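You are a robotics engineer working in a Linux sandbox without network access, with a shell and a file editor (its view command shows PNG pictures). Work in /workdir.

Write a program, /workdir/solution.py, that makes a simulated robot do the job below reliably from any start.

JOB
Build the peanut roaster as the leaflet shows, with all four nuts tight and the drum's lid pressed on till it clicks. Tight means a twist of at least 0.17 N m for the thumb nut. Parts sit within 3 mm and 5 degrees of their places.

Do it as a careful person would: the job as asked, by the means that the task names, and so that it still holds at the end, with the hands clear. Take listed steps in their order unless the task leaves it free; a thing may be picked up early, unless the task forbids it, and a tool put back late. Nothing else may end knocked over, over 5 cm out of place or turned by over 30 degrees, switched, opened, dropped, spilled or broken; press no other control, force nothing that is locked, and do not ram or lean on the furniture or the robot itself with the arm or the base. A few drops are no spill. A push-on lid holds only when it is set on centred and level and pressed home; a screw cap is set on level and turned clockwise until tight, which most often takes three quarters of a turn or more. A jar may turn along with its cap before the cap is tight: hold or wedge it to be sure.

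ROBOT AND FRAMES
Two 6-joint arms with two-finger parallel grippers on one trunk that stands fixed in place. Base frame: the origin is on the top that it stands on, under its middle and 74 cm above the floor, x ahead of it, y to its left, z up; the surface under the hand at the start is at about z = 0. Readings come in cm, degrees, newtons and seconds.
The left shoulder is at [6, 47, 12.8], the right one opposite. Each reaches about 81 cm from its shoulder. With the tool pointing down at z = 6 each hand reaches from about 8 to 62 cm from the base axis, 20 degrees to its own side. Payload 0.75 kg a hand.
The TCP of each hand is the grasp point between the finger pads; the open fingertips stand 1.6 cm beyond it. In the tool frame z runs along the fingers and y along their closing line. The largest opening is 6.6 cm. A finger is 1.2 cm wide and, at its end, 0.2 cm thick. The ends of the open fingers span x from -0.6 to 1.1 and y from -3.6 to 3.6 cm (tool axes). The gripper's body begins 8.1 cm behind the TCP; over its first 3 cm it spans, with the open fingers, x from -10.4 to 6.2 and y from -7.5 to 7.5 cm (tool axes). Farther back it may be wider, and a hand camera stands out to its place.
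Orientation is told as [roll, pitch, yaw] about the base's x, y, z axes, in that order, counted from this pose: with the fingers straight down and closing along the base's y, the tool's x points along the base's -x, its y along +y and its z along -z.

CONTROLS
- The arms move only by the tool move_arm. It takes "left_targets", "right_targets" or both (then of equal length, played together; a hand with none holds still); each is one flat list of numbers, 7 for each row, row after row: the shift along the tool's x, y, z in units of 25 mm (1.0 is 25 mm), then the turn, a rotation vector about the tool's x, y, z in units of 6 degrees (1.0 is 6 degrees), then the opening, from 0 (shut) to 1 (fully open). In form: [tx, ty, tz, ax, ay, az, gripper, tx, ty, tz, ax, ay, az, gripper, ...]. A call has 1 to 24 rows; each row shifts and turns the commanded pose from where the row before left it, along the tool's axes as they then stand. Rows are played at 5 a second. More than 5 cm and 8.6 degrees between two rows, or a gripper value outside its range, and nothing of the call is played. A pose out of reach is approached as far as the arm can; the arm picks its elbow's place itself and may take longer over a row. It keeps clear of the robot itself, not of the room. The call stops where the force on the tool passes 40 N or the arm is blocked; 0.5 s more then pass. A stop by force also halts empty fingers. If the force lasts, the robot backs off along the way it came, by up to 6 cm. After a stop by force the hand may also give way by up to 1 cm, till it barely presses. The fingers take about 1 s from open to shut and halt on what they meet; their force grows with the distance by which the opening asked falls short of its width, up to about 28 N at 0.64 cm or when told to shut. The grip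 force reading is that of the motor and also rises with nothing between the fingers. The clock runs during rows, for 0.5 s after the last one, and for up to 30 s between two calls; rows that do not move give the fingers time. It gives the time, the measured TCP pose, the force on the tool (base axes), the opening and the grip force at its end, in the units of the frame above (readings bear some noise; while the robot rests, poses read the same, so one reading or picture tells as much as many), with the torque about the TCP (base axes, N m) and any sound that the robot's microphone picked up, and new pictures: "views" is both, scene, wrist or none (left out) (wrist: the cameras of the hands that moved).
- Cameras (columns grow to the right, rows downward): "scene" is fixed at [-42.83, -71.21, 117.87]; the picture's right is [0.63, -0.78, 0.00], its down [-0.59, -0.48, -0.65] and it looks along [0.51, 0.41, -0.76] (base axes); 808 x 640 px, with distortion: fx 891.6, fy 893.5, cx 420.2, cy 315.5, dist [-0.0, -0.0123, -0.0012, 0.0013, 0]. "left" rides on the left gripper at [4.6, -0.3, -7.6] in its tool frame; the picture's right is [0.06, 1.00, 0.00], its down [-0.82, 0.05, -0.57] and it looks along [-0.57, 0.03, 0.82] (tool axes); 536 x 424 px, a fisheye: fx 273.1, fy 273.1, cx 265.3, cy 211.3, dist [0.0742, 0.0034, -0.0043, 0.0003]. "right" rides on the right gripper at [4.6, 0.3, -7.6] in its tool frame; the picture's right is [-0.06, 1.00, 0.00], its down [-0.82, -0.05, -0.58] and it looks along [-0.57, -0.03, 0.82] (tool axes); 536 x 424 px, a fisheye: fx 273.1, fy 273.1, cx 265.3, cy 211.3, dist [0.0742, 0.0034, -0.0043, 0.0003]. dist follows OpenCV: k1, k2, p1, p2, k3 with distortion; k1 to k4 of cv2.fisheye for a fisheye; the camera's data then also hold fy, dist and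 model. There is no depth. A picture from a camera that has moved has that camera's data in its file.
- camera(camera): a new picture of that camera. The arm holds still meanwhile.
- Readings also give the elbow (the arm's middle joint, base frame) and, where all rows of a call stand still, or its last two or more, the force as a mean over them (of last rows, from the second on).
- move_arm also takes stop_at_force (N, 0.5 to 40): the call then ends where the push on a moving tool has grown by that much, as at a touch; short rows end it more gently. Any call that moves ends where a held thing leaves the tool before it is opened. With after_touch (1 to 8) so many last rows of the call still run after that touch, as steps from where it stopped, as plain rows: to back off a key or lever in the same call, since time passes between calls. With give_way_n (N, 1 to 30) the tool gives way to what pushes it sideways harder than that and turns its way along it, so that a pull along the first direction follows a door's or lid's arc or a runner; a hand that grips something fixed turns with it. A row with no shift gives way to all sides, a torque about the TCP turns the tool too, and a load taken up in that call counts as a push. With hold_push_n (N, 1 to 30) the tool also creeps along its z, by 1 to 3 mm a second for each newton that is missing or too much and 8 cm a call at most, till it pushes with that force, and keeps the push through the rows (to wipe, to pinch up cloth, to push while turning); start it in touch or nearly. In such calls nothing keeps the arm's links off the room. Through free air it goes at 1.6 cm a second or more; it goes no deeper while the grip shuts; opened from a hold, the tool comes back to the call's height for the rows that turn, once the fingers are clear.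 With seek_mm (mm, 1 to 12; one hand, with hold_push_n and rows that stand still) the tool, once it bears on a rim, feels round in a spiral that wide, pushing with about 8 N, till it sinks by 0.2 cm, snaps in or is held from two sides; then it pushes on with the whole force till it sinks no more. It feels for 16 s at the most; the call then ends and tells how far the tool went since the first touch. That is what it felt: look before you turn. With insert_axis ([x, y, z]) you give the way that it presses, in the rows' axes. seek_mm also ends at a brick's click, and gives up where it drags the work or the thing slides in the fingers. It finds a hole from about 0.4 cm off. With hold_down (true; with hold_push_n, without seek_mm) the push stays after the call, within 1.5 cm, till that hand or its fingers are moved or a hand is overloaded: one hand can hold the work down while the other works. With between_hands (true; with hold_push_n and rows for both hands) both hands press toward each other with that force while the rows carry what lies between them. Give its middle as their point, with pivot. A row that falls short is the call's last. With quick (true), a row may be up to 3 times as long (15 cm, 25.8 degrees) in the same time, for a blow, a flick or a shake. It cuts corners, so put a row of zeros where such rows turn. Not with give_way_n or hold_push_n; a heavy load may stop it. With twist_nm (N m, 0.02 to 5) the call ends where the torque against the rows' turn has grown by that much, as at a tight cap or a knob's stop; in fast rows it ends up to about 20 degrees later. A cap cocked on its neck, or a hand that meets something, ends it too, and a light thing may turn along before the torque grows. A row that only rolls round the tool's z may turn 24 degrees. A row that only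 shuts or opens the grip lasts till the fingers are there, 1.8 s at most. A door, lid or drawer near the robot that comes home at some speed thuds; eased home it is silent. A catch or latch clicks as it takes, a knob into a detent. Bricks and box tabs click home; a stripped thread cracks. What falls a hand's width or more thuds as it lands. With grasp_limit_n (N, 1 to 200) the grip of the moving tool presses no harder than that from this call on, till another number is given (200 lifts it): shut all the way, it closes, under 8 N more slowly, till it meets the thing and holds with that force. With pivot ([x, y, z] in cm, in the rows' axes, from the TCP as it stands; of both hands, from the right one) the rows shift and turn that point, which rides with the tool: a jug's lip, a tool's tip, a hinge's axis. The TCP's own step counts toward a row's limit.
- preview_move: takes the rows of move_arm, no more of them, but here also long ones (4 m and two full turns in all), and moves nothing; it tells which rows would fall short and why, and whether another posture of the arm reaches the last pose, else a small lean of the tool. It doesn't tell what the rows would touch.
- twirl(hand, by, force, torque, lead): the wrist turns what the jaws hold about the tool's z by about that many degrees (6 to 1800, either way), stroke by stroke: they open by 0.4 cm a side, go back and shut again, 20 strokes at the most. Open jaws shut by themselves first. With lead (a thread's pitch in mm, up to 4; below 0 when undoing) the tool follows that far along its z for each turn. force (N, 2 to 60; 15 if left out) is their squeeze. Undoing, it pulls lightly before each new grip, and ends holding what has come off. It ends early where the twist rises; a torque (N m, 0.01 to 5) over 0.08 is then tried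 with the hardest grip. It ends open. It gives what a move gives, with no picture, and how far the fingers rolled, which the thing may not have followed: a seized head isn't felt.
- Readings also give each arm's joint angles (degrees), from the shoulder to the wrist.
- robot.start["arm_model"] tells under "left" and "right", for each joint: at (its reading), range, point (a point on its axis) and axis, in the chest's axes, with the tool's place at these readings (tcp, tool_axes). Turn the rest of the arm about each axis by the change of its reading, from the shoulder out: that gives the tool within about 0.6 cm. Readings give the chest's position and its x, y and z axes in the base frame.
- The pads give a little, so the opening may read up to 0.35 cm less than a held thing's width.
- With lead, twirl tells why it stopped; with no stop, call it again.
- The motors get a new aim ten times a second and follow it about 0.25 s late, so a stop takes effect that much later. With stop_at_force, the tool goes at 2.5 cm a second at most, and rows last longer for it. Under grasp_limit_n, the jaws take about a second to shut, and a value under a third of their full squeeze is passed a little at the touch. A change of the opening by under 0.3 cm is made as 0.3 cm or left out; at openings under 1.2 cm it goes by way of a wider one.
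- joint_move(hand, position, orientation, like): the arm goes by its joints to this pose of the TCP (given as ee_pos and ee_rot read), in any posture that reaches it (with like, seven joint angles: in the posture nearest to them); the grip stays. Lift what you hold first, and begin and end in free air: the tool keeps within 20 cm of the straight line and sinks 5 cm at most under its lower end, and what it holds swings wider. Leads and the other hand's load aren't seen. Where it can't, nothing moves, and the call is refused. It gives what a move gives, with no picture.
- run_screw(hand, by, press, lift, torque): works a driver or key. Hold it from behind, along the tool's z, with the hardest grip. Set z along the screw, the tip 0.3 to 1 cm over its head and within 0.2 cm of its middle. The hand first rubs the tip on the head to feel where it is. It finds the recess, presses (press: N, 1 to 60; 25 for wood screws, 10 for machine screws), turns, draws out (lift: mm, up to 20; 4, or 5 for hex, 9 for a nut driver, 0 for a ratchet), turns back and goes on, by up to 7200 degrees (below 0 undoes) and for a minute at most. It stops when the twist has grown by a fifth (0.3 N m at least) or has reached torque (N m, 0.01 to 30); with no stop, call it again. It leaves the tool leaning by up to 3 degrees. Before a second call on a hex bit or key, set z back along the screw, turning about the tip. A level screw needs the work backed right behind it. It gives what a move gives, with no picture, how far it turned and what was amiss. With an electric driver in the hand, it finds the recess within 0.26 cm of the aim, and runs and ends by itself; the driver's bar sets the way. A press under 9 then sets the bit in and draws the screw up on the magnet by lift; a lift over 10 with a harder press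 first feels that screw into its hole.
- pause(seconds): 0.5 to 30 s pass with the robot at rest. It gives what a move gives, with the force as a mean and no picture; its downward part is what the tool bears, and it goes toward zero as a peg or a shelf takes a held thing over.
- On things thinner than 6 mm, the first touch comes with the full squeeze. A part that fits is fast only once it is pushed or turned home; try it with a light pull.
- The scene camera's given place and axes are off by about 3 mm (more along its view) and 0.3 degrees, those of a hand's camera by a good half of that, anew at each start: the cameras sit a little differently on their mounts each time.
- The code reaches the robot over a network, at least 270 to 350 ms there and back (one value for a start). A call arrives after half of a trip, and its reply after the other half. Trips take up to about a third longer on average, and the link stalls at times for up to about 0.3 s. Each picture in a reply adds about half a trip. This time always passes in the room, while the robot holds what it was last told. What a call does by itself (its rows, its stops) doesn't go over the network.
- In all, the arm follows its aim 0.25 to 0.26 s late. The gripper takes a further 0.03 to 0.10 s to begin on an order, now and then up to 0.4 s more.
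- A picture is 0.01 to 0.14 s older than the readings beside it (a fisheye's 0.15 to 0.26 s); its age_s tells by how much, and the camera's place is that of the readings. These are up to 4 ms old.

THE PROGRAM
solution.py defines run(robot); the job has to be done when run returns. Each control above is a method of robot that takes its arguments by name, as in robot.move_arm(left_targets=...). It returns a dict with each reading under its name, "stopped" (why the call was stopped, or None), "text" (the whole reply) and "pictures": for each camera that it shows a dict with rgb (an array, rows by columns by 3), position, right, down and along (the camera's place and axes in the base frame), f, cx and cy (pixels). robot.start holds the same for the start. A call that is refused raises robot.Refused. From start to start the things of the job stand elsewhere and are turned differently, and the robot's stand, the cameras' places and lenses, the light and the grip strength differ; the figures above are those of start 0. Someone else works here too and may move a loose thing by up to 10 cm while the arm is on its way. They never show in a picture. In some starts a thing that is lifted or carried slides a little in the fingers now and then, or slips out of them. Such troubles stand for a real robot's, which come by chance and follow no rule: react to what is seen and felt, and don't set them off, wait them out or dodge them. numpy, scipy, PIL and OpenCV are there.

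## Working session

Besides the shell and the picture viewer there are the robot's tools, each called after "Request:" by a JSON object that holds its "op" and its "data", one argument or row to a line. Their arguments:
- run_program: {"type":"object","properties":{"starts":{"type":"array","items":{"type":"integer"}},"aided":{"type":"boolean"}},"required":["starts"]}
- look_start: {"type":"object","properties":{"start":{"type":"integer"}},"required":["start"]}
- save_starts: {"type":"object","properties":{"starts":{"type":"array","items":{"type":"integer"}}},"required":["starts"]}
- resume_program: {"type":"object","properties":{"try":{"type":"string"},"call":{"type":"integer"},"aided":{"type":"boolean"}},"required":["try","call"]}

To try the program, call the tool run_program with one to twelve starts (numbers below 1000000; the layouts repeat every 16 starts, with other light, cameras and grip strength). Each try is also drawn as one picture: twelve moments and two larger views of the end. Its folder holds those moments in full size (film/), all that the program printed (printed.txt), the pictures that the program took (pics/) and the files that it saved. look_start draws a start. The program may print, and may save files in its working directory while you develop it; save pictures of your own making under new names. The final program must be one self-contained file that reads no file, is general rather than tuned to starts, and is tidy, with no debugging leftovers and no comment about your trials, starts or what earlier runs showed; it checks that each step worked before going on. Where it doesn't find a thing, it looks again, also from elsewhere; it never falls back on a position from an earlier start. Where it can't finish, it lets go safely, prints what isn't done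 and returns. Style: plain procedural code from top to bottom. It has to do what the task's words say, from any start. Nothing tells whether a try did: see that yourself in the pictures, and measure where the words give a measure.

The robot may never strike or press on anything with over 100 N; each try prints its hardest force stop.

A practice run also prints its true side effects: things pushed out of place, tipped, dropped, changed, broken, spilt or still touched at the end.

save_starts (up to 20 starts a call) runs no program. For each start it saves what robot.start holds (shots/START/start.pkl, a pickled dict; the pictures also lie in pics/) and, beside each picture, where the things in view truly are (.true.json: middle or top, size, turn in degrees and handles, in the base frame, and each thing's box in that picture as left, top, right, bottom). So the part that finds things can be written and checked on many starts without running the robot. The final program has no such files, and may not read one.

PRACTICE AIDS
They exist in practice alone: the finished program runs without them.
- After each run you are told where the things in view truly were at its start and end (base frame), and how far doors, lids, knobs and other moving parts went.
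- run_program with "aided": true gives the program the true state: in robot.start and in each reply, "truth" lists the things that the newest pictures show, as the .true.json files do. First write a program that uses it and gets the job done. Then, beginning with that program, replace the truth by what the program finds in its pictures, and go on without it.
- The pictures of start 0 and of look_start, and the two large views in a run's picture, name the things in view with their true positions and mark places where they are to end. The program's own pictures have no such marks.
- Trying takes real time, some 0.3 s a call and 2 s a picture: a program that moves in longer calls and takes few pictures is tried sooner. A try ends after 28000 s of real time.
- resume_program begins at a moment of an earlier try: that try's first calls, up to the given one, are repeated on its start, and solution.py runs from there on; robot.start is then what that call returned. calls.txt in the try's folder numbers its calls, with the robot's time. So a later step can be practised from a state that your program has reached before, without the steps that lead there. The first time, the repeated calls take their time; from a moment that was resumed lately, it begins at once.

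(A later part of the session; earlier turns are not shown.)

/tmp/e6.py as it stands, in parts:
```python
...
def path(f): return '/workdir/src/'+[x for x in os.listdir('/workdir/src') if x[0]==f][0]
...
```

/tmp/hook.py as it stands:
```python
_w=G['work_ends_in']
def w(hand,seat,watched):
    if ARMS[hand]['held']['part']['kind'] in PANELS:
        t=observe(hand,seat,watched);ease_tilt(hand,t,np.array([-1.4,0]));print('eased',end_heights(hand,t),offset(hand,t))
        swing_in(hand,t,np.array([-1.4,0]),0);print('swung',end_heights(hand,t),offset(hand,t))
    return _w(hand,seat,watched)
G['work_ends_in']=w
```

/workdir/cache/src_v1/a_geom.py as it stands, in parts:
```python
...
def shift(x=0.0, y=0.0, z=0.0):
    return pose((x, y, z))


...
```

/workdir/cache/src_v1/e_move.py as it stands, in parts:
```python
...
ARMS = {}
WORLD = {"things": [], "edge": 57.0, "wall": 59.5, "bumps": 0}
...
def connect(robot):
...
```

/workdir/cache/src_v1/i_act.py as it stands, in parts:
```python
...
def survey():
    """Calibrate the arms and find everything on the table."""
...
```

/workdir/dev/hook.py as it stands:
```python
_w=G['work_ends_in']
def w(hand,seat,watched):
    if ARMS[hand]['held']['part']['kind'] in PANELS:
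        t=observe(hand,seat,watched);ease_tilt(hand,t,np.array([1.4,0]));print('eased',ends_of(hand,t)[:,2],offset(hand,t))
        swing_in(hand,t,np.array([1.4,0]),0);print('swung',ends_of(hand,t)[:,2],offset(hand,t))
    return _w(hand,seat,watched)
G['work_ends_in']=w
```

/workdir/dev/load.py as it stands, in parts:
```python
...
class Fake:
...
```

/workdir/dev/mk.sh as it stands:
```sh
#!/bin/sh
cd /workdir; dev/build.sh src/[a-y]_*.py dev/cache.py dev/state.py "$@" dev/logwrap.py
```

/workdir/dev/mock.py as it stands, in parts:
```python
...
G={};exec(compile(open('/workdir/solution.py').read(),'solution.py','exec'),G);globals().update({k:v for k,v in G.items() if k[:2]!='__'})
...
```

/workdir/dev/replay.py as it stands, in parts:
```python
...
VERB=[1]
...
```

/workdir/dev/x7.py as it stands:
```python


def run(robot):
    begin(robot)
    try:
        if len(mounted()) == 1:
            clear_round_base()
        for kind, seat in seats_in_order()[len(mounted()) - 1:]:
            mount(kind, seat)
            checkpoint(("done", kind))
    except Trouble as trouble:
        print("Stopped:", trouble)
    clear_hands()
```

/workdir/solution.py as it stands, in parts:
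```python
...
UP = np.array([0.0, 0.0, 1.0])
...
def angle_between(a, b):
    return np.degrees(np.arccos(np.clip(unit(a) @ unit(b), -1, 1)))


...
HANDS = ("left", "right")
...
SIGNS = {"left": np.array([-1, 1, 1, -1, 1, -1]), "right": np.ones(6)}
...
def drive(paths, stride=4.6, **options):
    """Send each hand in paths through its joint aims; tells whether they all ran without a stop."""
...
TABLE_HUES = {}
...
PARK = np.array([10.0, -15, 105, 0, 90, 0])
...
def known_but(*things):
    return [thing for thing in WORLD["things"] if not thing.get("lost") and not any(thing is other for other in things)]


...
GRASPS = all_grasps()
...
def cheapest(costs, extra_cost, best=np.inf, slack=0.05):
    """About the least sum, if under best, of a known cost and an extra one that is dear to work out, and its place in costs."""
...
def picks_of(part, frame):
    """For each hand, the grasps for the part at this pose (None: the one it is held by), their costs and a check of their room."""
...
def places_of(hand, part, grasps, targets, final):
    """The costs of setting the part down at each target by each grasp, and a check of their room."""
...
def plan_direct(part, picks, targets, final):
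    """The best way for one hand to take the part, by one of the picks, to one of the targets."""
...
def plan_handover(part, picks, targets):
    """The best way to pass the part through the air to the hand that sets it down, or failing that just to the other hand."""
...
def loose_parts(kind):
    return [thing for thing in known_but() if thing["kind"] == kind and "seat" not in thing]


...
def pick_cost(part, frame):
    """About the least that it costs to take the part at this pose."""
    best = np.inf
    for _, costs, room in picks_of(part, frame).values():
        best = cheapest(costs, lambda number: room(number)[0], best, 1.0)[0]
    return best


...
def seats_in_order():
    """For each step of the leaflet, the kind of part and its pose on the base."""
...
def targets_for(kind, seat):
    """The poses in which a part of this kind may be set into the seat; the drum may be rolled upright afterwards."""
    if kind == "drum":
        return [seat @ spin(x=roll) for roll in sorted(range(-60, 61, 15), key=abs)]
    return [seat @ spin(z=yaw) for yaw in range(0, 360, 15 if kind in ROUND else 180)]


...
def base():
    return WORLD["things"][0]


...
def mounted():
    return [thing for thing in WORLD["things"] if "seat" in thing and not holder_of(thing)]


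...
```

```bash
cd /workdir && dev/mk.sh dev/x7.py && cat > /tmp/hook_stop.py <<'EOF'
def stop(part):
    G['dump']();print('DRAG',part['kind'],part['pose'].round(2))
    seat=[s for k,s in seats_in_order()][len(mounted())-1]
    targets=targets_for(part['kind'],base()['pose']@seat)
    print('base',base()['pose'].round(2),'seat',seat[:3,3])
    for p in loose_parts(part['kind']):
        picks=picks_of(p,p['pose'])
        print(p['pose'][:3,3].round(1),'pick',pick_cost(p,p['pose']),'direct',plan_direct(p,picks,targets,True)['cost'],'handover',plan_handover(p,picks,targets)['cost'])
        for h in HANDS:
            c,room=places_of(h,p,GRASPS[p['kind']],targets,True)
            print('  ',h,'finite',np.isfinite(c).sum(),cheapest(c,lambda t,g:room(t,g)[0]))
    for t in known_but(): print(t['kind'],t['pose'][:3,3].round(2),round(angle_between(t['pose'][:3,2],UP),1))
    sys.stdout.flush();os._exit(0)
G['drag']=stop
EOF
for s in 3 0; do timeout 185 python dev/mock.py $s /tmp/hook_stop.py 2>&1 | tail -50; tail -12 /tmp/mock/notes.txt | cut -c1-200; done; cp cache/final_v1.py solution.py; sed -n '/^def mount(/,$p' src/k_build.py; sed -n '/^def drag(/,/^def [a-z]/p' src/*.py
```

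```text
3134 solution.py
3be883ea6b bas0.00 lea0.99 rac0.99 cra0.99 lon0.99 lon0.99 sho0.99 sho0.99 dru0.99 pan0.99 bri0.99 bri0.99 lid0.99 bea0.99 bea0.99 nut0.00 nut0.00 nut0.00 nut0.00 bar0.99 bar0.99 bar0.99 bar0.99
DRAG bar [[  1.     0.07   0.     9.5 ]
 [ -0.07   1.     0.   -35.5 ]
 [  0.     0.     1.     0.  ]
 [  0.     0.     0.     1.  ]]
base [[ 0.02  1.    0.   29.78]
 [-1.    0.02  0.   -2.53]
 [ 0.    0.    1.    0.  ]
 [ 0.    0.    0.    1.  ]] seat [1.6  0.   1.98]
[  9.5 -35.5   0. ] pick inf direct inf handover inf
   left finite 380 (np.float64(1.0217216874379864), (np.int64(0), np.int64(179)))
   right finite 542 (np.float64(0.37604806817087644), (np.int64(1), np.int64(397)))
[  9.5 -34.5   0. ] pick inf direct inf handover inf
   left finite 380 (np.float64(1.0217216874379864), (np.int64(0), np.int64(179)))
   right finite 542 (np.float64(0.37604806817087644), (np.int64(1), np.int64(397)))
[  3.5 -58.    0. ] pick inf direct inf handover inf
   left finite 380 (np.float64(1.0217216874379864), (np.int64(0), np.int64(179)))
   right finite 542 (np.float64(0.37604806817087644), (np.int64(1), np.int64(397)))
base [29.78 -2.53  0.  ] 0.0
leaflet [53.27  3.55  0.  ] 0.0
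rack [ 12.5 -53.    0. ] 0.0
cradle [ 1.5 48.5  0. ] 0.0
long [ 22.9  -44.39   1.  ] 0.0
long [ 21.36 -47.86   1.  ] 0.0
short [ 20.73 -51.74   1.  ] 0.0
short [ 19.18 -55.21   1.  ] 0.0
drum [ 71.5  -33.93   4.3 ] 110.0
pan [29.78 -2.53  1.  ] 0.0
bridge [50.  4.  7.] 0.0
bridge [ 28. -68.   5.] 0.0
lid [15. 33. 10.] 0.0
bearing [ 1. 56.  2.] 0.0
bearing [ 60.5 -34.    3. ] 0.0
bar [  9.5 -35.5   0. ] 0.0
bar [  9.5 -34.5   0. ] 0.0
bar [29.87 -7.33  1.98] 0.0
bar [  3.5 -58.    0. ] 0.0
[39 58s] ENDS [0.05 0.17]
[40 59s]   home [-0.   -0.   -0.39  0.   -0.    0.  ] [ 0.2  1.  -0.3] 
[42 59s] base 0.75 [ 0.  0. -0.]
[42 59s]   cam right 0.75 1210 [ 0.  0.  0.  0.  0. -0.]
[42 59s]   cam left 0.75 3316 [ 0.  0.  0.  0.  0. -0.]
[42 59s] held bar 0.75 623 grip change [-0.  0.  0.  0. -0. -0.] []
[42 59s]   off [-0.   -0.   -0.39  0.   -0.    0.  ]
[46 61s] base 0.75 [ 0.  0. -0.]
[46 61s]   cam left 0.75 3693 [ 0.  0.  0.  0.  0. -0.]
[46 61s]   cam right 0.75 3199 [ 0.  0.  0.  0.  0. -0.]
[46 61s] RESULT bar 0.75 667 [0. 0. 0. 0. 0. 0.]
[46 61s] DRAG bar
a92f91ab59 bas0.00 lea0.99 rac0.99 cra0.99 lon0.99 lon0.99 sho0.99 sho0.99 dru0.99 pan0.99 bri0.99 bri0.99 lid0.99 bea0.99 bea0.99 nut0.00 nut0.00 nut0.00 nut0.00 bar0.99 bar0.99 bar0.99 bar0.99
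DRAG bar [[  1.     0.07   0.    11.  ]
 [ -0.07   1.     0.   -36.5 ]
 [  0.     0.     1.     0.  ]
 [  0.     0.     0.     1.  ]]
base [[-0.05  1.    0.   32.01]
 [-1.   -0.05  0.   -4.47]
 [ 0.    0.    1.    0.  ]
 [ 0.    0.    0.    1.  ]] seat [1.6  0.   1.98]
[ 11.  -36.5   0. ] pick inf direct inf handover inf
   left finite 296 (np.float64(1.8974969328090836), (np.int64(1), np.int64(608)))
   right finite 554 (np.float64(0.3617344202344439), (np.int64(0), np.int64(181)))
[  5. -36.   0.] pick inf direct inf handover inf
   left finite 296 (np.float64(1.8974969328090836), (np.int64(1), np.int64(608)))
   right finite 554 (np.float64(0.3617344202344439), (np.int64(0), np.int64(181)))
[  8.5 -35.    0. ] pick inf direct inf handover inf
   left finite 296 (np.float64(1.8974969328090836), (np.int64(1), np.int64(608)))
   right finite 554 (np.float64(0.3617344202344439), (np.int64(0), np.int64(181)))
base [32.01 -4.47  0.  ] 0.0
leaflet [53.27  3.55  0.  ] 0.0
rack [ 16.  -54.5   0. ] 0.0
cradle [14.5 46.   0. ] 0.0
long [ 20.26 -41.68   1.  ] 0.0
long [ 20.79 -45.45   1.  ] 0.0
short [ 22.31 -49.07   1.  ] 0.0
short [ 22.83 -52.83   1.  ] 0.0
drum [ 43.5  -35.93   4.3 ] 110.0
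pan [32.01 -4.47  1.  ] 0.0
bridge [ 57. -43.   8.] 0.0
bridge [  1.  -39.5   6. ] 0.0
lid [51.5  1.5  0. ] 0.0
bearing [ 18. -36.  10.] 0.0
bearing [11. 34.  6.] 0.0
bar [ 11.  -36.5   0. ] 0.0
bar [31.78 -9.26  1.98] 0.0
bar [  5. -36.   0.] 0.0
bar [  8.5 -35.    0. ] 0.0
[39 59s] ENDS [0.08 0.12]
[40 60s]   home [-0.    0.01 -0.39  0.01  0.    0.01] [ 0.  -0.5 -1.6] 
[42 60s] base 0.75 [ 0. -0.  0.]
[42 60s]   cam left 0.75 2366 [ 0. -0.  0.  0.  0.  0.]
[42 60s]   cam right 0.75 3811 [ 0. -0.  0.  0.  0.  0.]
[42 60s] held bar 0.75 722 grip change [-0.  0. -0.  0. -0. -0.] []
[42 60s]   off [-0.    0.01 -0.39  0.01  0.    0.01]
[46 63s] base 0.75 [ 0. -0.  0.]
[46 63s]   cam left 0.75 3222 [ 0. -0.  0.  0.  0.  0.]
[46 63s]   cam right 0.75 3740 [ 0. -0.  0.  0.  0.  0.]
[46 63s] RESULT bar 0.75 840 [0. 0. 0. 0. 0. 0.]
[46 63s] DRAG bar
def mount(kind, seat):
    """Bring a part of this kind to the seat and make it fast, trying again after each mishap."""
    part, finish = None, {"nut": tighten, "drum": right_drum, "lid": settle_drum}.get(kind, lambda part: None)
    unseen = 0
    for _ in range(30):
        try:
            part = part if part and "seat" in part else next_leg(kind, seat)
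            if part:
                return finish(part)
        except (Trouble, ValueError) as trouble:
            note("TROUBLE", trouble)
            print("Mishap: %s." % trouble)
            dump()
            for arm in ARMS.values():
                if arm["held"]:
                    arm["held"]["failures"] += 0.4 if "has slid" in str(trouble) else 1
            unseen += "to be seen" in str(trouble)
            if unseen > 1:
                raise
    raise Trouble("no %s could be fitted" % kind)


def plan_clearing(part):
    """A way to set a small part down in the open where the growing roaster would hinder the hand that takes it, else None."""
    kinds, seats = zip(*seats_in_order())
    turn = kinds.index(part["kind"])
    picks, cost, known = picks_of(part, part["pose"]), pick_cost(part, part["pose"]), WORLD["things"]
    WORLD["things"] = known + [{"kind": kind, "pose": base()["pose"] @ seat} for kind, seat in zip(kinds[:turn], seats)]
    plan = {"cost": np.inf}
    if pick_cost(part, part["pose"]) > cost + 1.5:
        plan = plan_stopover(part, picks, targets_for(part["kind"], base()["pose"] @ seats[turn]))
    WORLD["things"] = known
    return plan if plan["cost"] < np.inf else None


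def clear_round_base():
    """Move the small parts that lie too near the base, while it is still bare."""
    for part in known_but():
        for _ in range(2 if part["kind"] in ("nut", "bearing", "lid") else 0):
            try:
                find_lost(part["kind"])
                plan = plan_clearing(part) if not part.get("lost") and norm(middle_of(part) - base()["pose"][:3, 3]) < 24 else None
                if plan:
                    note("CLEAR", part["kind"], plan["hand"], part["pose"][:3, 3], plan["cost"], plan["target"][:3, 3])
                    pick(part, plan)
                    put_down(part, plan)
                break
            except Trouble:
                note("TROUBLE", "while clearing:", __import__("sys").exc_info()[1])
                clear_hands()


def lower_and_leave(hand):
    """Lower the held part straight down till it meets something, and let go."""
    part, tool = ARMS[hand]["held"]["part"], tool_now(hand)
    height = apply(part["pose"], SHAPES[part["kind"]]["corners"])[:, 2].min()
    move(hand, line(hand, tool, shift(z=-height) @ tool), 0.5, stop_at_force=10)
    give_up(hand)


def clear_hands():
    """Put down what is still held and take both arms out of the way."""
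    for hand in HANDS:
        for attempt in range(5):
            try:
                if ARMS[hand]["held"] and attempt < 3:
                    set_aside(hand)
                elif ARMS[hand]["held"]:
                    lower_and_leave(hand)
                travel(hand, PARK * SIGNS[hand])
                break
            except Trouble as trouble:
                print("While clearing the %s hand: %s." % (hand, trouble))
def drag(part):
    """Draw a part that cannot be taken into the open, with the shut fingers pressed on it."""
    plan = plan_drag(part)
    if plan is None:
        part.setdefault("misses", []).append(part["pose"])
        mark_lost(part)
        raise Trouble("the %s lies where it cannot be taken" % part["kind"])
    hand, tool, aside = plan
    go_above(hand, shift(z=2) @ tool)
    tool = inv(part["pose"]) @ tool
    there = look_at_part(hand, part, [0.5, 0.5, 0.12, 3, 3, 5], 0.8)
    mark_lost(part)
    if there:
        over, near = (shift(z=height) @ part["pose"] @ tool for height in (3, 0.45))
        set_fingers(hand, 0)
        move(hand, [joints_to(hand, over)], 1.2)
        move(hand, line(hand, over, near), 0.8)
        pressed = press_down(hand, near, 1.35, 6)
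        move(hand, line(hand, pressed, shift(*aside) @ pressed), 0.5)
        rise(hand, LIFT + 1)
        part["pose"] = shift(*aside) @ part["pose"]


def hand_over(part, plan):
```

```bash
cd /workdir && rm -f cache/3be883ea6b.pkl cache/a92f91ab59.pkl && cat > dev/pickcheck.py <<'EOF'
"""is every part pickable, with each layout crossed with the arm errors of other starts?"""
exec(open('/workdir/dev/replay.py').read())
import time,copy
VERB[0]=0
ERR=[f for f in sorted(glob.glob('/workdir/runs/02*/survey.pkl'))]
rng=np.random.default_rng(1)
for name in sys.argv[1:]:
    st=int(name.split('start')[1])%16
    connect(Fake(pickle.load(open(f'/workdir/shots/{st}/start.pkl','rb'))))
    w0,_,hues=pickle.load(open(f'/workdir/runs/{name}/survey.pkl','rb'))
    worst={}
    for f in ERR:
        WORLD.update(copy.deepcopy(w0));WORLD['wall']=w0['edge']+2.5+rng.choice([-0.5,0,0])
        arms=pickle.load(open(f,'rb'))[1]
        for h in HANDS: ARMS[h].update(arms[h])
        for i,t in enumerate(WORLD['things']):
            t['id']=i
            if t['kind'] in ('nut','bar','bearing','lid','bridge'): t['pose']=shift(*rng.normal(size=3)*[.1,.1,0])@t['pose']
        for kind,seat in seats_in_order():
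            parts=loose_parts(kind)
            if not parts: continue
            cs=[pick_cost(p,p['pose']) for p in parts];p=parts[int(np.argmin(cs))]
            worst.setdefault((kind,p['id'],tuple(w0['things'][p['id']]['pose'][:2,3].round(1))),[]).append(min(cs))
            p['pose']=base()['pose']@seat;p['seat']=seat
    for k,v in worst.items():
        v=np.array(v)
        if v.max()>6: print(name,st,k[0],np.array(k[2]),'inf %d of %d'%((~np.isfinite(v)).sum(),len(v)),'median %.1f'%np.median(v),'max finite %.1f'%np.r_[0,v[np.isfinite(v)]].max(),flush=True)
    print(name,'done',flush=True)
EOF
(python dev/pickcheck.py 025_start19 028_start48 028_start59 028_start57 028_start55 028_start61 025_start17 024_start2 > /tmp/pk_a.txt 2>&1 &) ; timeout 570 python dev/pickcheck.py 022_start8 028_start52 028_start53 025_start22 025_start26 028_start60 028_start62 024_start15 > /tmp/pk_b.txt 2>&1; cat /tmp/pk_a.txt /tmp/pk_b.txt
```

```text
025_start19 done
028_start48 done
028_start59 done
028_start57 done
028_start55 done
028_start61 done
025_start17 done
024_start2 done
022_start8 done
028_start52 done
028_start53 done
025_start22 6 nut [29.  13.7] inf 0 of 31 median 7.5 max finite 8.2
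025_start22 done
025_start26 done
028_start60 done
028_start62 done
024_start15 done
```

```bash
cd /workdir && sed -e "s/cs=\[pick_cost(p,p\['pose'\]) for p in parts\];p=parts\[int(np.argmin(cs))\]/p,pl=easiest(parts,targets_for(kind,base()['pose']@seat));cs=[pl['cost']];p=p or parts[0]/" -e "s/for kind,seat in seats_in_order():/for kind,seat in seats_in_order()[:5]:/" dev/pickcheck.py > dev/barcheck.py
(timeout 560 python dev/barcheck.py 025_start19 025_start17 > /tmp/pk_a.txt 2>&1 &) ; timeout 560 python dev/barcheck.py 022_start8 028_start55 > /tmp/pk_b.txt 2>&1; sleep 20; cat /tmp/pk_a.txt /tmp/pk_b.txt; python - <<'EOF'
import json,glob,os
fs=sorted(glob.glob('/workdir/runs/031_start67/pics/*.json'),key=lambda f:int(os.path.basename(f).split('_')[0]))
for f in fs:
    n=int(os.path.basename(f).split('_')[0])
    if 45<n<200:
        j=json.load(open(f));print(os.path.basename(f)[:-5],j['position'],end='; ')
EOF
```

```text
Still running in the background as job /tmp/bash_jobs.1000/e2bba388554b (pid 3413).
```

```bash
cat /tmp/bash_jobs.1000/e2bba388554b/stdout /tmp/bash_jobs.1000/e2bba388554b/stderr
```

```text
046_left [25.2, 47.66, 34.67]; 047_right [21.38, -10.14, 38.66]; 049_scene [-28.28, 46.45, 95.7]; 052_left [35.75, 43.38, 16.5]; 055_left [35.6, 43.47, 9.93]; 065_left [25.97, 3.88, 11.11]; 066_right [47.06, -16.48, 22.84]; 072_left [25.91, 3.68, 9.86]; 073_right [47.06, -16.47, 22.84]; 076_left [26.0, 3.69, 16.1]; 077_right [47.06, -16.47, 22.84]; 082_right [23.64, -16.28, 16.43]; 085_right [23.32, -16.16, 9.69]; 092_right [27.4, -6.97, 13.8]; 094_left [26.45, 14.4, 13.48]; 097_right [27.19, -6.77, 11.91]; 098_left [26.45, 14.4, 13.48]; 101_right [27.3, -6.88, 11.8]; 102_left [26.45, 14.4, 13.47]; 105_left [26.45, 14.4, 13.47]; 106_right [27.42, -7.0, 18.02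]; 109_right [24.46, -37.01, 17.46]; 112_right [24.4, -36.86, 10.53]; 120_right [25.71, -3.83, 13.79]; 121_left [26.46, 17.69, 13.53]; 127_right [25.52, -3.8, 11.77]; 128_left [26.46, 17.69, 13.53]; 130_right [25.61, -3.79, 11.7]; 131_left [26.46, 17.69, 13.53]; 135_left [26.45, 17.69, 13.52]; 136_right [25.75, -3.84, 17.89]; 139_right [25.36, -19.81, 16.31]; 142_right [25.27, -19.84, 9.88]; 145_right [25.29, -19.71, 9.63]; 150_right [12.97, -4.2, 23.71]; 151_scene [-28.28, 46.45, 95.7]; 153_left [18.55, 13.2, 25.77]; 156_left [15.83, 9.33, 21.41]; 165_left [22.56, -0.6, 11.79]; 166_right [41.22, -19.25, 14.06]; 170_left [22.25, -0.71, 9.65]; 171_right [41.22, -19.25, 14.06]; 173_left [22.2, -0.61, 9.54]; 174_right [41.22, -19.25, 14.06]; 177_left [22.39, -0.62, 15.69]; 178_right [41.22, -19.25, 14.06]; 181_right [41.49, -43.59, 24.97]; 183_right [48.25, -23.85, 25.03]; 185_right [27.14, -33.33, 21.37]; 186_scene [-28.28, 46.45, 95.7]; 189_right [15.15, -13.82, 26.96]; 191_right [28.35, -0.22, 19.88]; 193_right [36.56, -21.19, 23.48]; 194_scene [-28.28, 46.45, 95.7]; 196_left [19.9, -1.42, 16.18]; 199_left [20.16, -1.4, 9.6]; 
```

```bash
cd /workdir && dev/mk.sh dev/x7.py && cat > dev/hook_survey.py <<'EOF'
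def _cs():
    w,arms,hues=pickle.load(open('/workdir/runs/%s/survey.pkl'%sys.argv[3],'rb'));WORLD.update(w);TABLE_HUES.update(hues);WORLD['wall']=w['edge']+2.5
    for h in HANDS: ARMS[h].update(arms[h])
    drive({hand:[PARK*SIGNS[hand]] for hand in HANDS})
G['cached_survey']=_cs
EOF
for a in "3 025_start19" "0 028_start48" "3 020_start3"; do set -- $a; timeout 185 python dev/mock.py $1 /workdir/dev/hook_survey.py $2 > /tmp/mock_$1.out 2>&1; echo "start $1 rc $? results $(grep -c RESULT /tmp/mock/notes.txt)"; grep "TROUBLE\|DRAG\|PICK nut\|PICK bea" /tmp/mock/notes.txt | cut -c1-160 | head -20; tail -2 /tmp/mock_$1.out | cut -c1-200; done; cp cache/final_v1.py solution.py
```

```text
3134 solution.py
start 3 rc 0 results 5
[154 201s] TROUBLE the long did not go in
[168 222s] TROUBLE the long did not go in
[182 243s] TROUBLE the long did not go in
[196 264s] TROUBLE the long did not go in
[210 285s] TROUBLE the long did not go in
[224 306s] TROUBLE the long did not go in
[238 327s] TROUBLE the long did not go in
[275 376s] TROUBLE the long did not go in
[287 389s] TROUBLE the long did not go in
[299 402s] TROUBLE the long did not go in
[311 415s] TROUBLE the long did not go in
[323 428s] TROUBLE the long did not go in
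[335 441s] TROUBLE the long did not go in
[347 454s] TROUBLE the long did not go in
[384 503s] TROUBLE the long did not go in
[396 516s] TROUBLE the long did not go in
[408 529s] TROUBLE the long did not go in
[420 542s] TROUBLE the long did not go in
[432 555s] TROUBLE the long did not go in
[444 568s] TROUBLE the long did not go in
Stopped: no long could be fitted
real 61 cpu 77
start 0 rc 0 results 5
[143 197s] TROUBLE the long did not go in
[155 210s] TROUBLE the long did not go in
[167 223s] TROUBLE the long did not go in
[179 236s] TROUBLE the long did not go in
[191 250s] TROUBLE the long did not go in
[203 263s] TROUBLE the long did not go in
[215 276s] TROUBLE the long did not go in
[251 322s] TROUBLE the long did not go in
[263 336s] TROUBLE the long did not go in
[275 349s] TROUBLE the long did not go in
[287 362s] TROUBLE the long did not go in
[299 375s] TROUBLE the long did not go in
[311 388s] TROUBLE the long did not go in
[323 402s] TROUBLE the long did not go in
[358 446s] TROUBLE the long did not go in
[370 459s] TROUBLE the long did not go in
[382 472s] TROUBLE the long did not go in
[394 485s] TROUBLE the long did not go in
[406 499s] TROUBLE the long did not go in
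[418 512s] TROUBLE the long did not go in
Stopped: no long could be fitted
real 30 cpu 47
start 3 rc 0 results 5
[154 201s] TROUBLE the long did not go in
[168 222s] TROUBLE the long did not go in
[182 243s] TROUBLE the long did not go in
[196 264s] TROUBLE the long did not go in
[210 285s] TROUBLE the long did not go in
[224 306s] TROUBLE the long did not go in
[238 327s] TROUBLE the long did not go in
[276 381s] TROUBLE the long did not go in
[288 394s] TROUBLE the long did not go in
[300 407s] TROUBLE the long did not go in
[312 420s] TROUBLE the long did not go in
[324 433s] TROUBLE the long did not go in
[336 446s] TROUBLE the long did not go in
[348 459s] TROUBLE the long did not go in
[383 503s] TROUBLE the long did not go in
[395 516s] TROUBLE the long did not go in
[407 529s] TROUBLE the long did not go in
[419 542s] TROUBLE the long did not go in
[431 555s] TROUBLE the long did not go in
[443 568s] TROUBLE the long did not go in
Stopped: no long could be fitted
real 51 cpu 68
```

```bash
cd /workdir && grep -n -B22 -m1 "TROUBLE" /tmp/mock/notes.txt | cut -c1-170; cat src/j_fit.py
```

```text
142-[130 167s]   cam left 0.75 4269 [0. 0. 0. 0. 0. 0.]
143-[130 167s]   cam right 0.75 4274 [0. 0. 0. 0. 0. 0.]
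144-[130 167s] RESULT bar 0.75 703 [ 0.  0.  0.  0.  0. -0.]
145-[130 167s] PICK long right [ 41.97 -22.77   0.98] 0.86 final w 0.30
146-[132 170s] look long merit 0.99 0.75 moved [ 0.  0.  0. -0.  0. -0.]
147-[135 174s] look long merit 0.99 0.75 moved [ 0.  0.  0. -0.  0. -0.]
148-[135 174s] reach long [-0.  0. -0.  0. -0. -0.] [ 0.2  1.  -0.3]
149-[136 175s] shut long 0.25 0.00
150-[144 191s] q [ 53.15  29.33  66.19  10.4   72.04 -41.54]
151-[146 191s] base 0.75 [0. 0. 0.]
152-[146 191s]   cam right 0.75 3450 [0. 0. 0. 0. 0. 0.]
153-[146 191s]   cam left 0.75 4708 [0. 0. 0. 0. 0. 0.]
154-[146 191s] held long 0.75 1554 grip change [-0. -0. -0.  0.  0. -0.] []
155-[146 191s]   off [ 0.   -0.    8.19  0.    0.01 -0.  ]
156-[147 195s]   near [ 0.    0.5   5.79  0.    0.   -0.  ] [ 0.07 -0.4   0.03  0.29 -0.38 -0.2 ]
157-[148 197s]   slide None 4.75 -> [-0.11  0.57  4.7   0.7   0.93 -0.01] F [ 0.2  1.  -0.3] aim-q [ 0.07 -0.4   0.03  0.29 -0.36 -0.2 ] dq [ 0.    1.18 -0.    0.   -0.02
158-[150 197s] base 0.75 [0. 0. 0.]
159-[150 197s]   cam right 0.75 3455 [0. 0. 0. 0. 0. 0.]
160-[150 197s]   cam left 0.75 4562 [0. 0. 0. 0. 0. 0.]
161-[150 197s] held long 0.75 1592 grip change [-0. -0.  0. -0. -0.  0.] []
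162-[150 197s]   off [-0.11  0.57  4.7   0.7   0.93 -0.01]
163-[150 197s] ENDS [4.57 4.84]
164:[154 201s] TROUBLE the long did not go in


# ---------------------------------------------------------------- feeling parts into their seats
# The big joints stick by several millimetres. So the shoulder alone bears down while the wrist alone searches.

BEAR = 0.45
SHOULDER = np.array([0, 1.0, 0, 0, 0, 0])
HALF_SPANS = {"bar": 4.25, "long": 8.35, "short": 5.35, "bridge": POST_Y}


def offset(hand, target):
    """How the held part lies from the target, by the arm's readings."""
    carried_along()
    return miss_from(target, ARMS[hand]["held"]["part"]["pose"])


def tool_for(hand, frame):
    return frame @ inv(ARMS[hand]["held"]["grip"])


def joint_effects(hand, target, grip):
    """How a degree of each joint shifts and turns what is held in this grip, in the target's axes."""
    nudged = read_joints(hand) + np.vstack([np.zeros(6), 0.1 * np.eye(6)])
    steps = [miss_from(target, true_tool(ARMS[hand]["errors"], hand, q) @ grip) for q in nudged]
    return 10 * (np.array(steps[1:]) - steps[0]).T


def take_up_slack(hand):
    """Note how far each joint's aim has to lead for it to turn one way or the other; the shoulder has just been lowered."""
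    arm, q = ARMS[hand], read_joints(hand)
    arm["usual lead"] = np.array([0.1 * way - droop(hand, q, way * np.ones(6)) for way in (-1, 1)])
    arm["lead"] = arm["usual lead"].copy()
    arm["lead"][1, 1] = np.clip(arm["aim"][1] - q[1] + 0.05, arm["lead"][1, 1] - 0.8, arm["lead"][1, 1] + 0.8)


def slide(hand, target, spot, height):
    """Bear down toward this height over the target, and slide the part to the spot: along, across and turned."""
    arm, q, now = ARMS[hand], read_joints(hand), offset(hand, target)
    effects, turn = joint_effects(hand, target, arm["held"]["grip"]), np.zeros(6)
    if spot is not None:
        turn[3:] = np.clip(np.linalg.solve(effects[[0, 1, 5], 3:], spot - now[[0, 1, 5]]), -3, 3)
    way = np.sign(turn) * (np.abs(turn) > 0.04)
    sides = (way > 0).astype(int), np.arange(6)
    aim = np.where(way != 0, q + turn + arm["lead"][sides], arm["aim"])
    aim[1] = q[1] + arm["lead"][1, 1] + (height - now[2] - effects[2] @ turn) / effects[2, 1]
    drive({hand: [aim]}, 0.13 if spot is not None else 0.2)
    check_grip(hand)
    after = read_joints(hand)
    lead = arm["aim"] - after + 0.15 * way * ((after - q) * way < 0.04)
    usual = arm["usual lead"][sides]
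    arm["lead"][sides] = np.where(way != 0, np.clip(lead, usual - 1.2, usual + 1.2), arm["lead"][sides])
    note("  slide", spot, height, "->", offset(hand, target), "F", force_now(hand), "aim-q", arm["aim"] - after, "dq", after - q, tru(hand))
    return offset(hand, target)[2]


def touch_down(hand, target, entry):
    """Lower the part till it bears on the rim of its seat or sinks in; gives its height."""
    take_up_slack(hand)
    height = slide(hand, target, None, entry - BEAR)
    for _ in range(4):
        if height < entry + 0.12 or height > entry + 0.8 and force_now(hand)[2] > 18:
            break
        ARMS[hand]["lead"][1, 1] += 0.15
        before, height = height, slide(hand, target, None, entry - BEAR)
        if before - 0.04 < height < entry + 0.4:
            ARMS[hand]["lead"][1, 1] -= 0.15
            break
    return height


def has_sunk(hand, target, top):
    """Whether the part has sunk from this height on the rim; a short part has to show it by going on."""
    kind, height = ARMS[hand]["held"]["part"]["kind"], offset(hand, target)[2]
    enough = max(ENTRY[kind] - 0.38, 0.14)
    return height < enough or height < top - 0.17 and (kind in HALF_SPANS or slide(hand, target, None, height - 0.65) < enough)


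def search(hand, target, top):
    """Sweep the part to and fro on the rim, which it meets at the height top; tells whether it sank."""
    side, harder = 1 if offset(hand, target)[1] > 0 else -1, 0.06 if ARMS[hand]["held"]["part"]["kind"] in PANELS else 0.1
    for number, along in enumerate((0, 0.1, -0.1, 0.03, 0.2, -0.2)):
        for across in (0.25 * side, -0.25 * side):
            slide(hand, target, np.array([along, across, 0]), top - BEAR - harder * number)
            if norm(offset(hand, target)[:2]) > 1.0:
                return False
            if has_sunk(hand, target, top):
                return True
        side = -side
    return False


def work_onto_stud(hand, seat, watched):
    """Nudge a nut that bears on its stud till the tip is in its hole, looking each time; gives the target, or None."""
    for number in range(8):
        target = observe(hand, seat, watched)
        miss = offset(hand, target)
        if norm(miss[:2]) < 0.2 and miss[2] < ENTRY["nut"] - 0.2:
            return target
        if norm(miss[:2]) > 0.5:
            break
        spot = np.r_[-0.05 * unit(miss[:2]), miss[5]] if norm(miss[:2]) > 0.08 or number % 2 else None
        slide(hand, target, spot, ENTRY["nut"] - BEAR - 0.07 * number)
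    return None


def ends_of(hand, target):
    """Where the two lower ends of a held long part lie from the target."""
    part = ARMS[hand]["held"]["part"]
    half = HALF_SPANS[part["kind"]]
    return apply(inv(target) @ part["pose"], [[half, 0, 0], [-half, 0, 0]])


def swing_in(hand, target, depths, number):
    """With one end in its seat, push toward it and swing the other over its own; sweep a part that lies level."""
    low = np.sign(depths[0] - depths[1]) * (np.ptp(depths) > 0.25 and depths.max() > 0.15)
    half, height = HALF_SPANS[ARMS[hand]["held"]["part"]["kind"]], offset(hand, target)[2]
    along, bear = (0.17 * low, 0.3) if low else ((0, 0.12, -0.12)[number % 3], 0.55)
    for across in np.array([1, -1, 1]) * (0.13 if low else 0.18):
        slide(hand, target, np.array([along, across, -low * np.degrees(across / half)]), height - bear - 0.12 * number)


def ease_tilt(hand, target, depths):
    """Raise the end of a panel that has sunk so deep that the other cannot enter."""
    kind, low = ARMS[hand]["held"]["part"]["kind"], np.sign(depths[0] - depths[1])
    frame = target @ shift(0.1 * low, 0, ENTRY[kind] - 0.25) @ spin(y=low * np.degrees(0.35 / HALF_SPANS[kind]))
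    move(hand, [joints_to(hand, tool_for(hand, frame))], 0.3)
    check_grip(hand)
    note("  eased", offset(hand, target), tru(hand))


def work_ends_in(hand, seat, watched):
    """Work a long part that has begun to sink till both its ends are in, looking each time; gives the target, or None."""
    kind = ARMS[hand]["held"]["part"]["kind"]
    for number in range(7):
        target = observe(hand, seat, watched)
        ends = ends_of(hand, target)
        depths, astray = ENTRY[kind] - ends[:, 2], np.abs(offset(hand, target)[:2]).max()
        note("ENDS", ENTRY[kind] - depths)
        if np.any((depths > 0.3) & (np.abs(ends[:, 1]) > 0.6)):
            break
        if depths.min() > (0.45 if kind in PANELS else 0.2) and astray < 0.4:
            return target
        if astray > (0.45 if depths.max() > 0.6 else 0.9) or number == 6:
            break
        if np.ptp(depths) > 1.05 and depths.min() < 0.25 and kind in PANELS:
            ease_tilt(hand, target, depths)
        swing_in(hand, target, depths, number)
    return None


def push_home(hand, target):
    """Take a part that has entered down to its seat; tells whether it got there, or a panel so near that it slides in by itself."""
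    kind, height = ARMS[hand]["held"]["part"]["kind"], offset(hand, target)[2]
    if kind in PANELS:
        move(hand, [joints_to(hand, tool_for(hand, shift(z=height - 0.3) @ target))], 0.3)
    for _ in range(7):
        goal = max(height - 1.6, -0.4)
        move(hand, line(hand, tool_now(hand), tool_for(hand, shift(z=goal) @ target)), 0.5)
        check_grip(hand)
        before, height = height, offset(hand, target)[2]
        note("  home", offset(hand, target), force_now(hand), tru(hand))
        if kind in PANELS and np.abs(ends_of(hand, target)[:, 1]).max() > 0.5:
            return False
        if height < 0.15 or height > before - 0.15:
            break
    return height < (1.5 if kind in PANELS else 0.45 if kind == "nut" else 0.25)


def approach(hand, plan, seat):
    """Bring the held part over its seat, with the other hand watching; gives its target and whether it is watched."""
    part, target = ARMS[hand]["held"]["part"], plan["target"]
    kind = part["kind"]
    clear = ENTRY[kind] + (3.0 if kind in PANELS else 1.4)
    hover = joints_to(hand, tool_for(hand, shift(z=clear) @ target))
    above = lifted(hand, hover, 2.5)
    make_way(hand, [hover, above])
    ways = [hover, above, lifted(hand, hover, 7), joints_to(hand, tool_for(hand, target))]
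    watched = post_watcher(hand, part, shift(z=ENTRY[kind] + HOVER) @ target, ways)
    post, grip = read_joints(other_hand(hand)), ARMS[hand]["held"]["grip"]
    travel(hand, above)
    if not watched or np.abs(read_joints(other_hand(hand)) - post).max() > 3:
        watched = post_watcher(hand, part, shift(z=ENTRY[kind] + HOVER) @ target, ways)
    for attempt in range(3):
        move(hand, [lifted(hand, hover, 1.5), hover], 1.0)
        check_grip(hand)
        learn_lag(hand, 0.6)
        note("q", read_joints(hand))
        target = observe(hand, seat, watched, attempt == 0)
        check_slide(hand, grip)
        hover = joints_to(hand, tool_for(hand, shift(z=clear) @ target))
        miss = offset(hand, target)
        if norm(miss[:2]) < 0.6 and norm(miss[3:]) < 3:
            break
    return target, watched


def feel_in(hand, seat, target, watched):
    """Work the held part from above its seat into it; gives the target, or None where it did not go in."""
    kind = ARMS[hand]["held"]["part"]["kind"]
    entry, start = ENTRY[kind], target @ shift(y=0.5) if kind in PANELS else target
    low = line(hand, tool_now(hand), tool_for(hand, shift(z=entry + 0.6) @ start))[-1]
    move(hand, [lifted(hand, low, 3.4 if kind in PANELS else 2.0), low - SHOULDER, low], 0.6)
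    note("  near", offset(hand, target), ARMS[hand]["aim"] - read_joints(hand))
    top = touch_down(hand, target, entry)
    if top > entry + 0.4:
        return None
    if kind == "nut":
        return work_onto_stud(hand, seat, watched)
    if not has_sunk(hand, target, entry - 0.05) and not search(hand, target, top):
        return None
    return work_ends_in(hand, seat, watched) if kind in HALF_SPANS else target
```

```bash
cd /workdir && dev/mk.sh dev/x7.py && cat dev/hook.py >> dev/hook_survey.py
for a in "3 025_start19" "0 028_start48" "3 020_start3"; do set -- $a; timeout 185 python dev/mock.py $1 /workdir/dev/hook_survey.py $2 > /tmp/mock_$1.out 2>&1; echo "start $1 rc $? results $(grep -c RESULT /tmp/mock/notes.txt)"; grep "TROUBLE\|DRAG\|PICK nut\|PICK bea" /tmp/mock/notes.txt | cut -c1-160 | head -12; tail -2 /tmp/mock_$1.out | cut -c1-200; done; python dev/final.py solution.py; diff solution.py cache/final_v1.py; python -m pyflakes solution.py; df -h /workdir | tail -1
```

```text
3134 solution.py
start 3 rc 0 results 18
[328 437s] PICK nut right [16.14  6.02 -0.06] 0.35 final w 2.40
[437 586s] PICK nut left [19.57 18.11 -0.04] 6.49 stopover w 2.40
[450 603s] PICK nut right [16.  -0.5  0. ] 0.21 final w 2.40
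[559 752s] PICK nut left [18.55 38.51  0.02] 7.72 stopover w 2.40
[573 772s] PICK nut left [16.  4.  0.] 0.57 final w 2.40
[681 915s] PICK nut left [26.22 11.34  0.46] 12.62 stopover w 2.40
[694 933s] PICK nut left [16.  4.  0.] 0.27 final w 2.40
[801 1076s] PICK bearing left [35.48 16.78  0.93] 6.64 stopover w 2.20
[814 1095s] PICK bearing right [14.5 -0.5  0. ] 0.33 final w 2.20
[837 1130s] PICK bearing left [20.42 32.46  0.55] 2.11 final w 2.20
The drum does not stay upright in the middle of its bearings.
real 100 cpu 120
start 0 rc 0 results 18
[314 419s] PICK nut right [17.9   8.17 -0.06] 0.62 final w 2.40
[423 570s] PICK nut left [25.3  16.66  0.97] 6.38 stopover w 2.40
[436 587s] PICK nut right [16.  -0.5  0. ] 0.21 final w 2.40
[544 734s] PICK nut left [17.01 20.8  -0.08] 0.61 final w 2.40
[652 881s] PICK nut left [14.4  31.58 -0.07] 7.04 stopover w 2.40
[665 897s] PICK nut left [16.  4.  0.] 0.26 final w 2.40
[773 1041s] PICK bearing left [30.01 13.68  1.01] 7.10 stopover w 2.20
[787 1064s] PICK bearing right [16.  -0.5  0. ] 0.34 final w 2.20
[810 1100s] PICK bearing left [34.56 16.81  0.87] 0.63 final w 2.20
The drum does not stay upright in the middle of its bearings.
real 57 cpu 78
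start 3 rc 0 results 18
[328 433s] PICK nut right [16.04  6.06 -0.03] 0.35 final w 2.40
[437 582s] PICK nut left [19.53 18.14 -0.11] 6.48 stopover w 2.40
[450 599s] PICK nut right [16.  -0.5  0. ] 0.21 final w 2.40
[559 749s] PICK nut left [18.52 38.59  0.01] 7.79 stopover w 2.40
[573 769s] PICK nut left [16.  4.  0.] 0.57 final w 2.40
[681 912s] PICK nut left [26.16 11.38  0.44] 12.76 stopover w 2.40
[694 930s] PICK nut left [16.  4.  0.] 0.27 final w 2.40
[802 1076s] PICK bearing left [35.37 16.71  0.88] 6.68 stopover w 2.20
[815 1095s] PICK bearing right [14.5 -0.5  0. ] 0.33 final w 2.20
[838 1128s] PICK bearing left [20.33 32.39  0.51] 2.04 final w 2.20
The drum does not stay upright in the middle of its bearings.
real 84 cpu 104
unused globals []
2980 lines; longest 140 over 140: 0 []
355c355
< WALL = make_shape([box(15, 90, -1, 20, 0, 90)], spacing=200)
---
> WALL = make_shape([box(15, 90, 0, 20, 0, 90)], spacing=200)
399c399
<     """How far the upper arm, with some spare width at the elbow, stays from the wall on the left."""
---
>     """How far the upper arm stays from the wall on the left."""
401c401
<     x, y, z = np.vstack([UPPER_LINK["corners"], [-5.3, 8.0, UPPER_ARM]]).T
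---
>     x, y, z = UPPER_LINK["corners"].T
2768c2768
<         if abs(along) < 0.15 + 0.02 * number and abs(rolled) < 3.5 + 0.2 * number:
---
>         if abs(along) < 0.18 + 0.02 * number and abs(rolled) < 3.5 + 0.2 * number:
/dev/vda        252G  3.2G   78G   4% /
python3.13: No module named pyflakes
```

```bash
cd /workdir && cp solution.py cache/final_v2.py && rm -rf cache/src_v2 && cp -r src cache/src_v2
```

```text
(no output)
```

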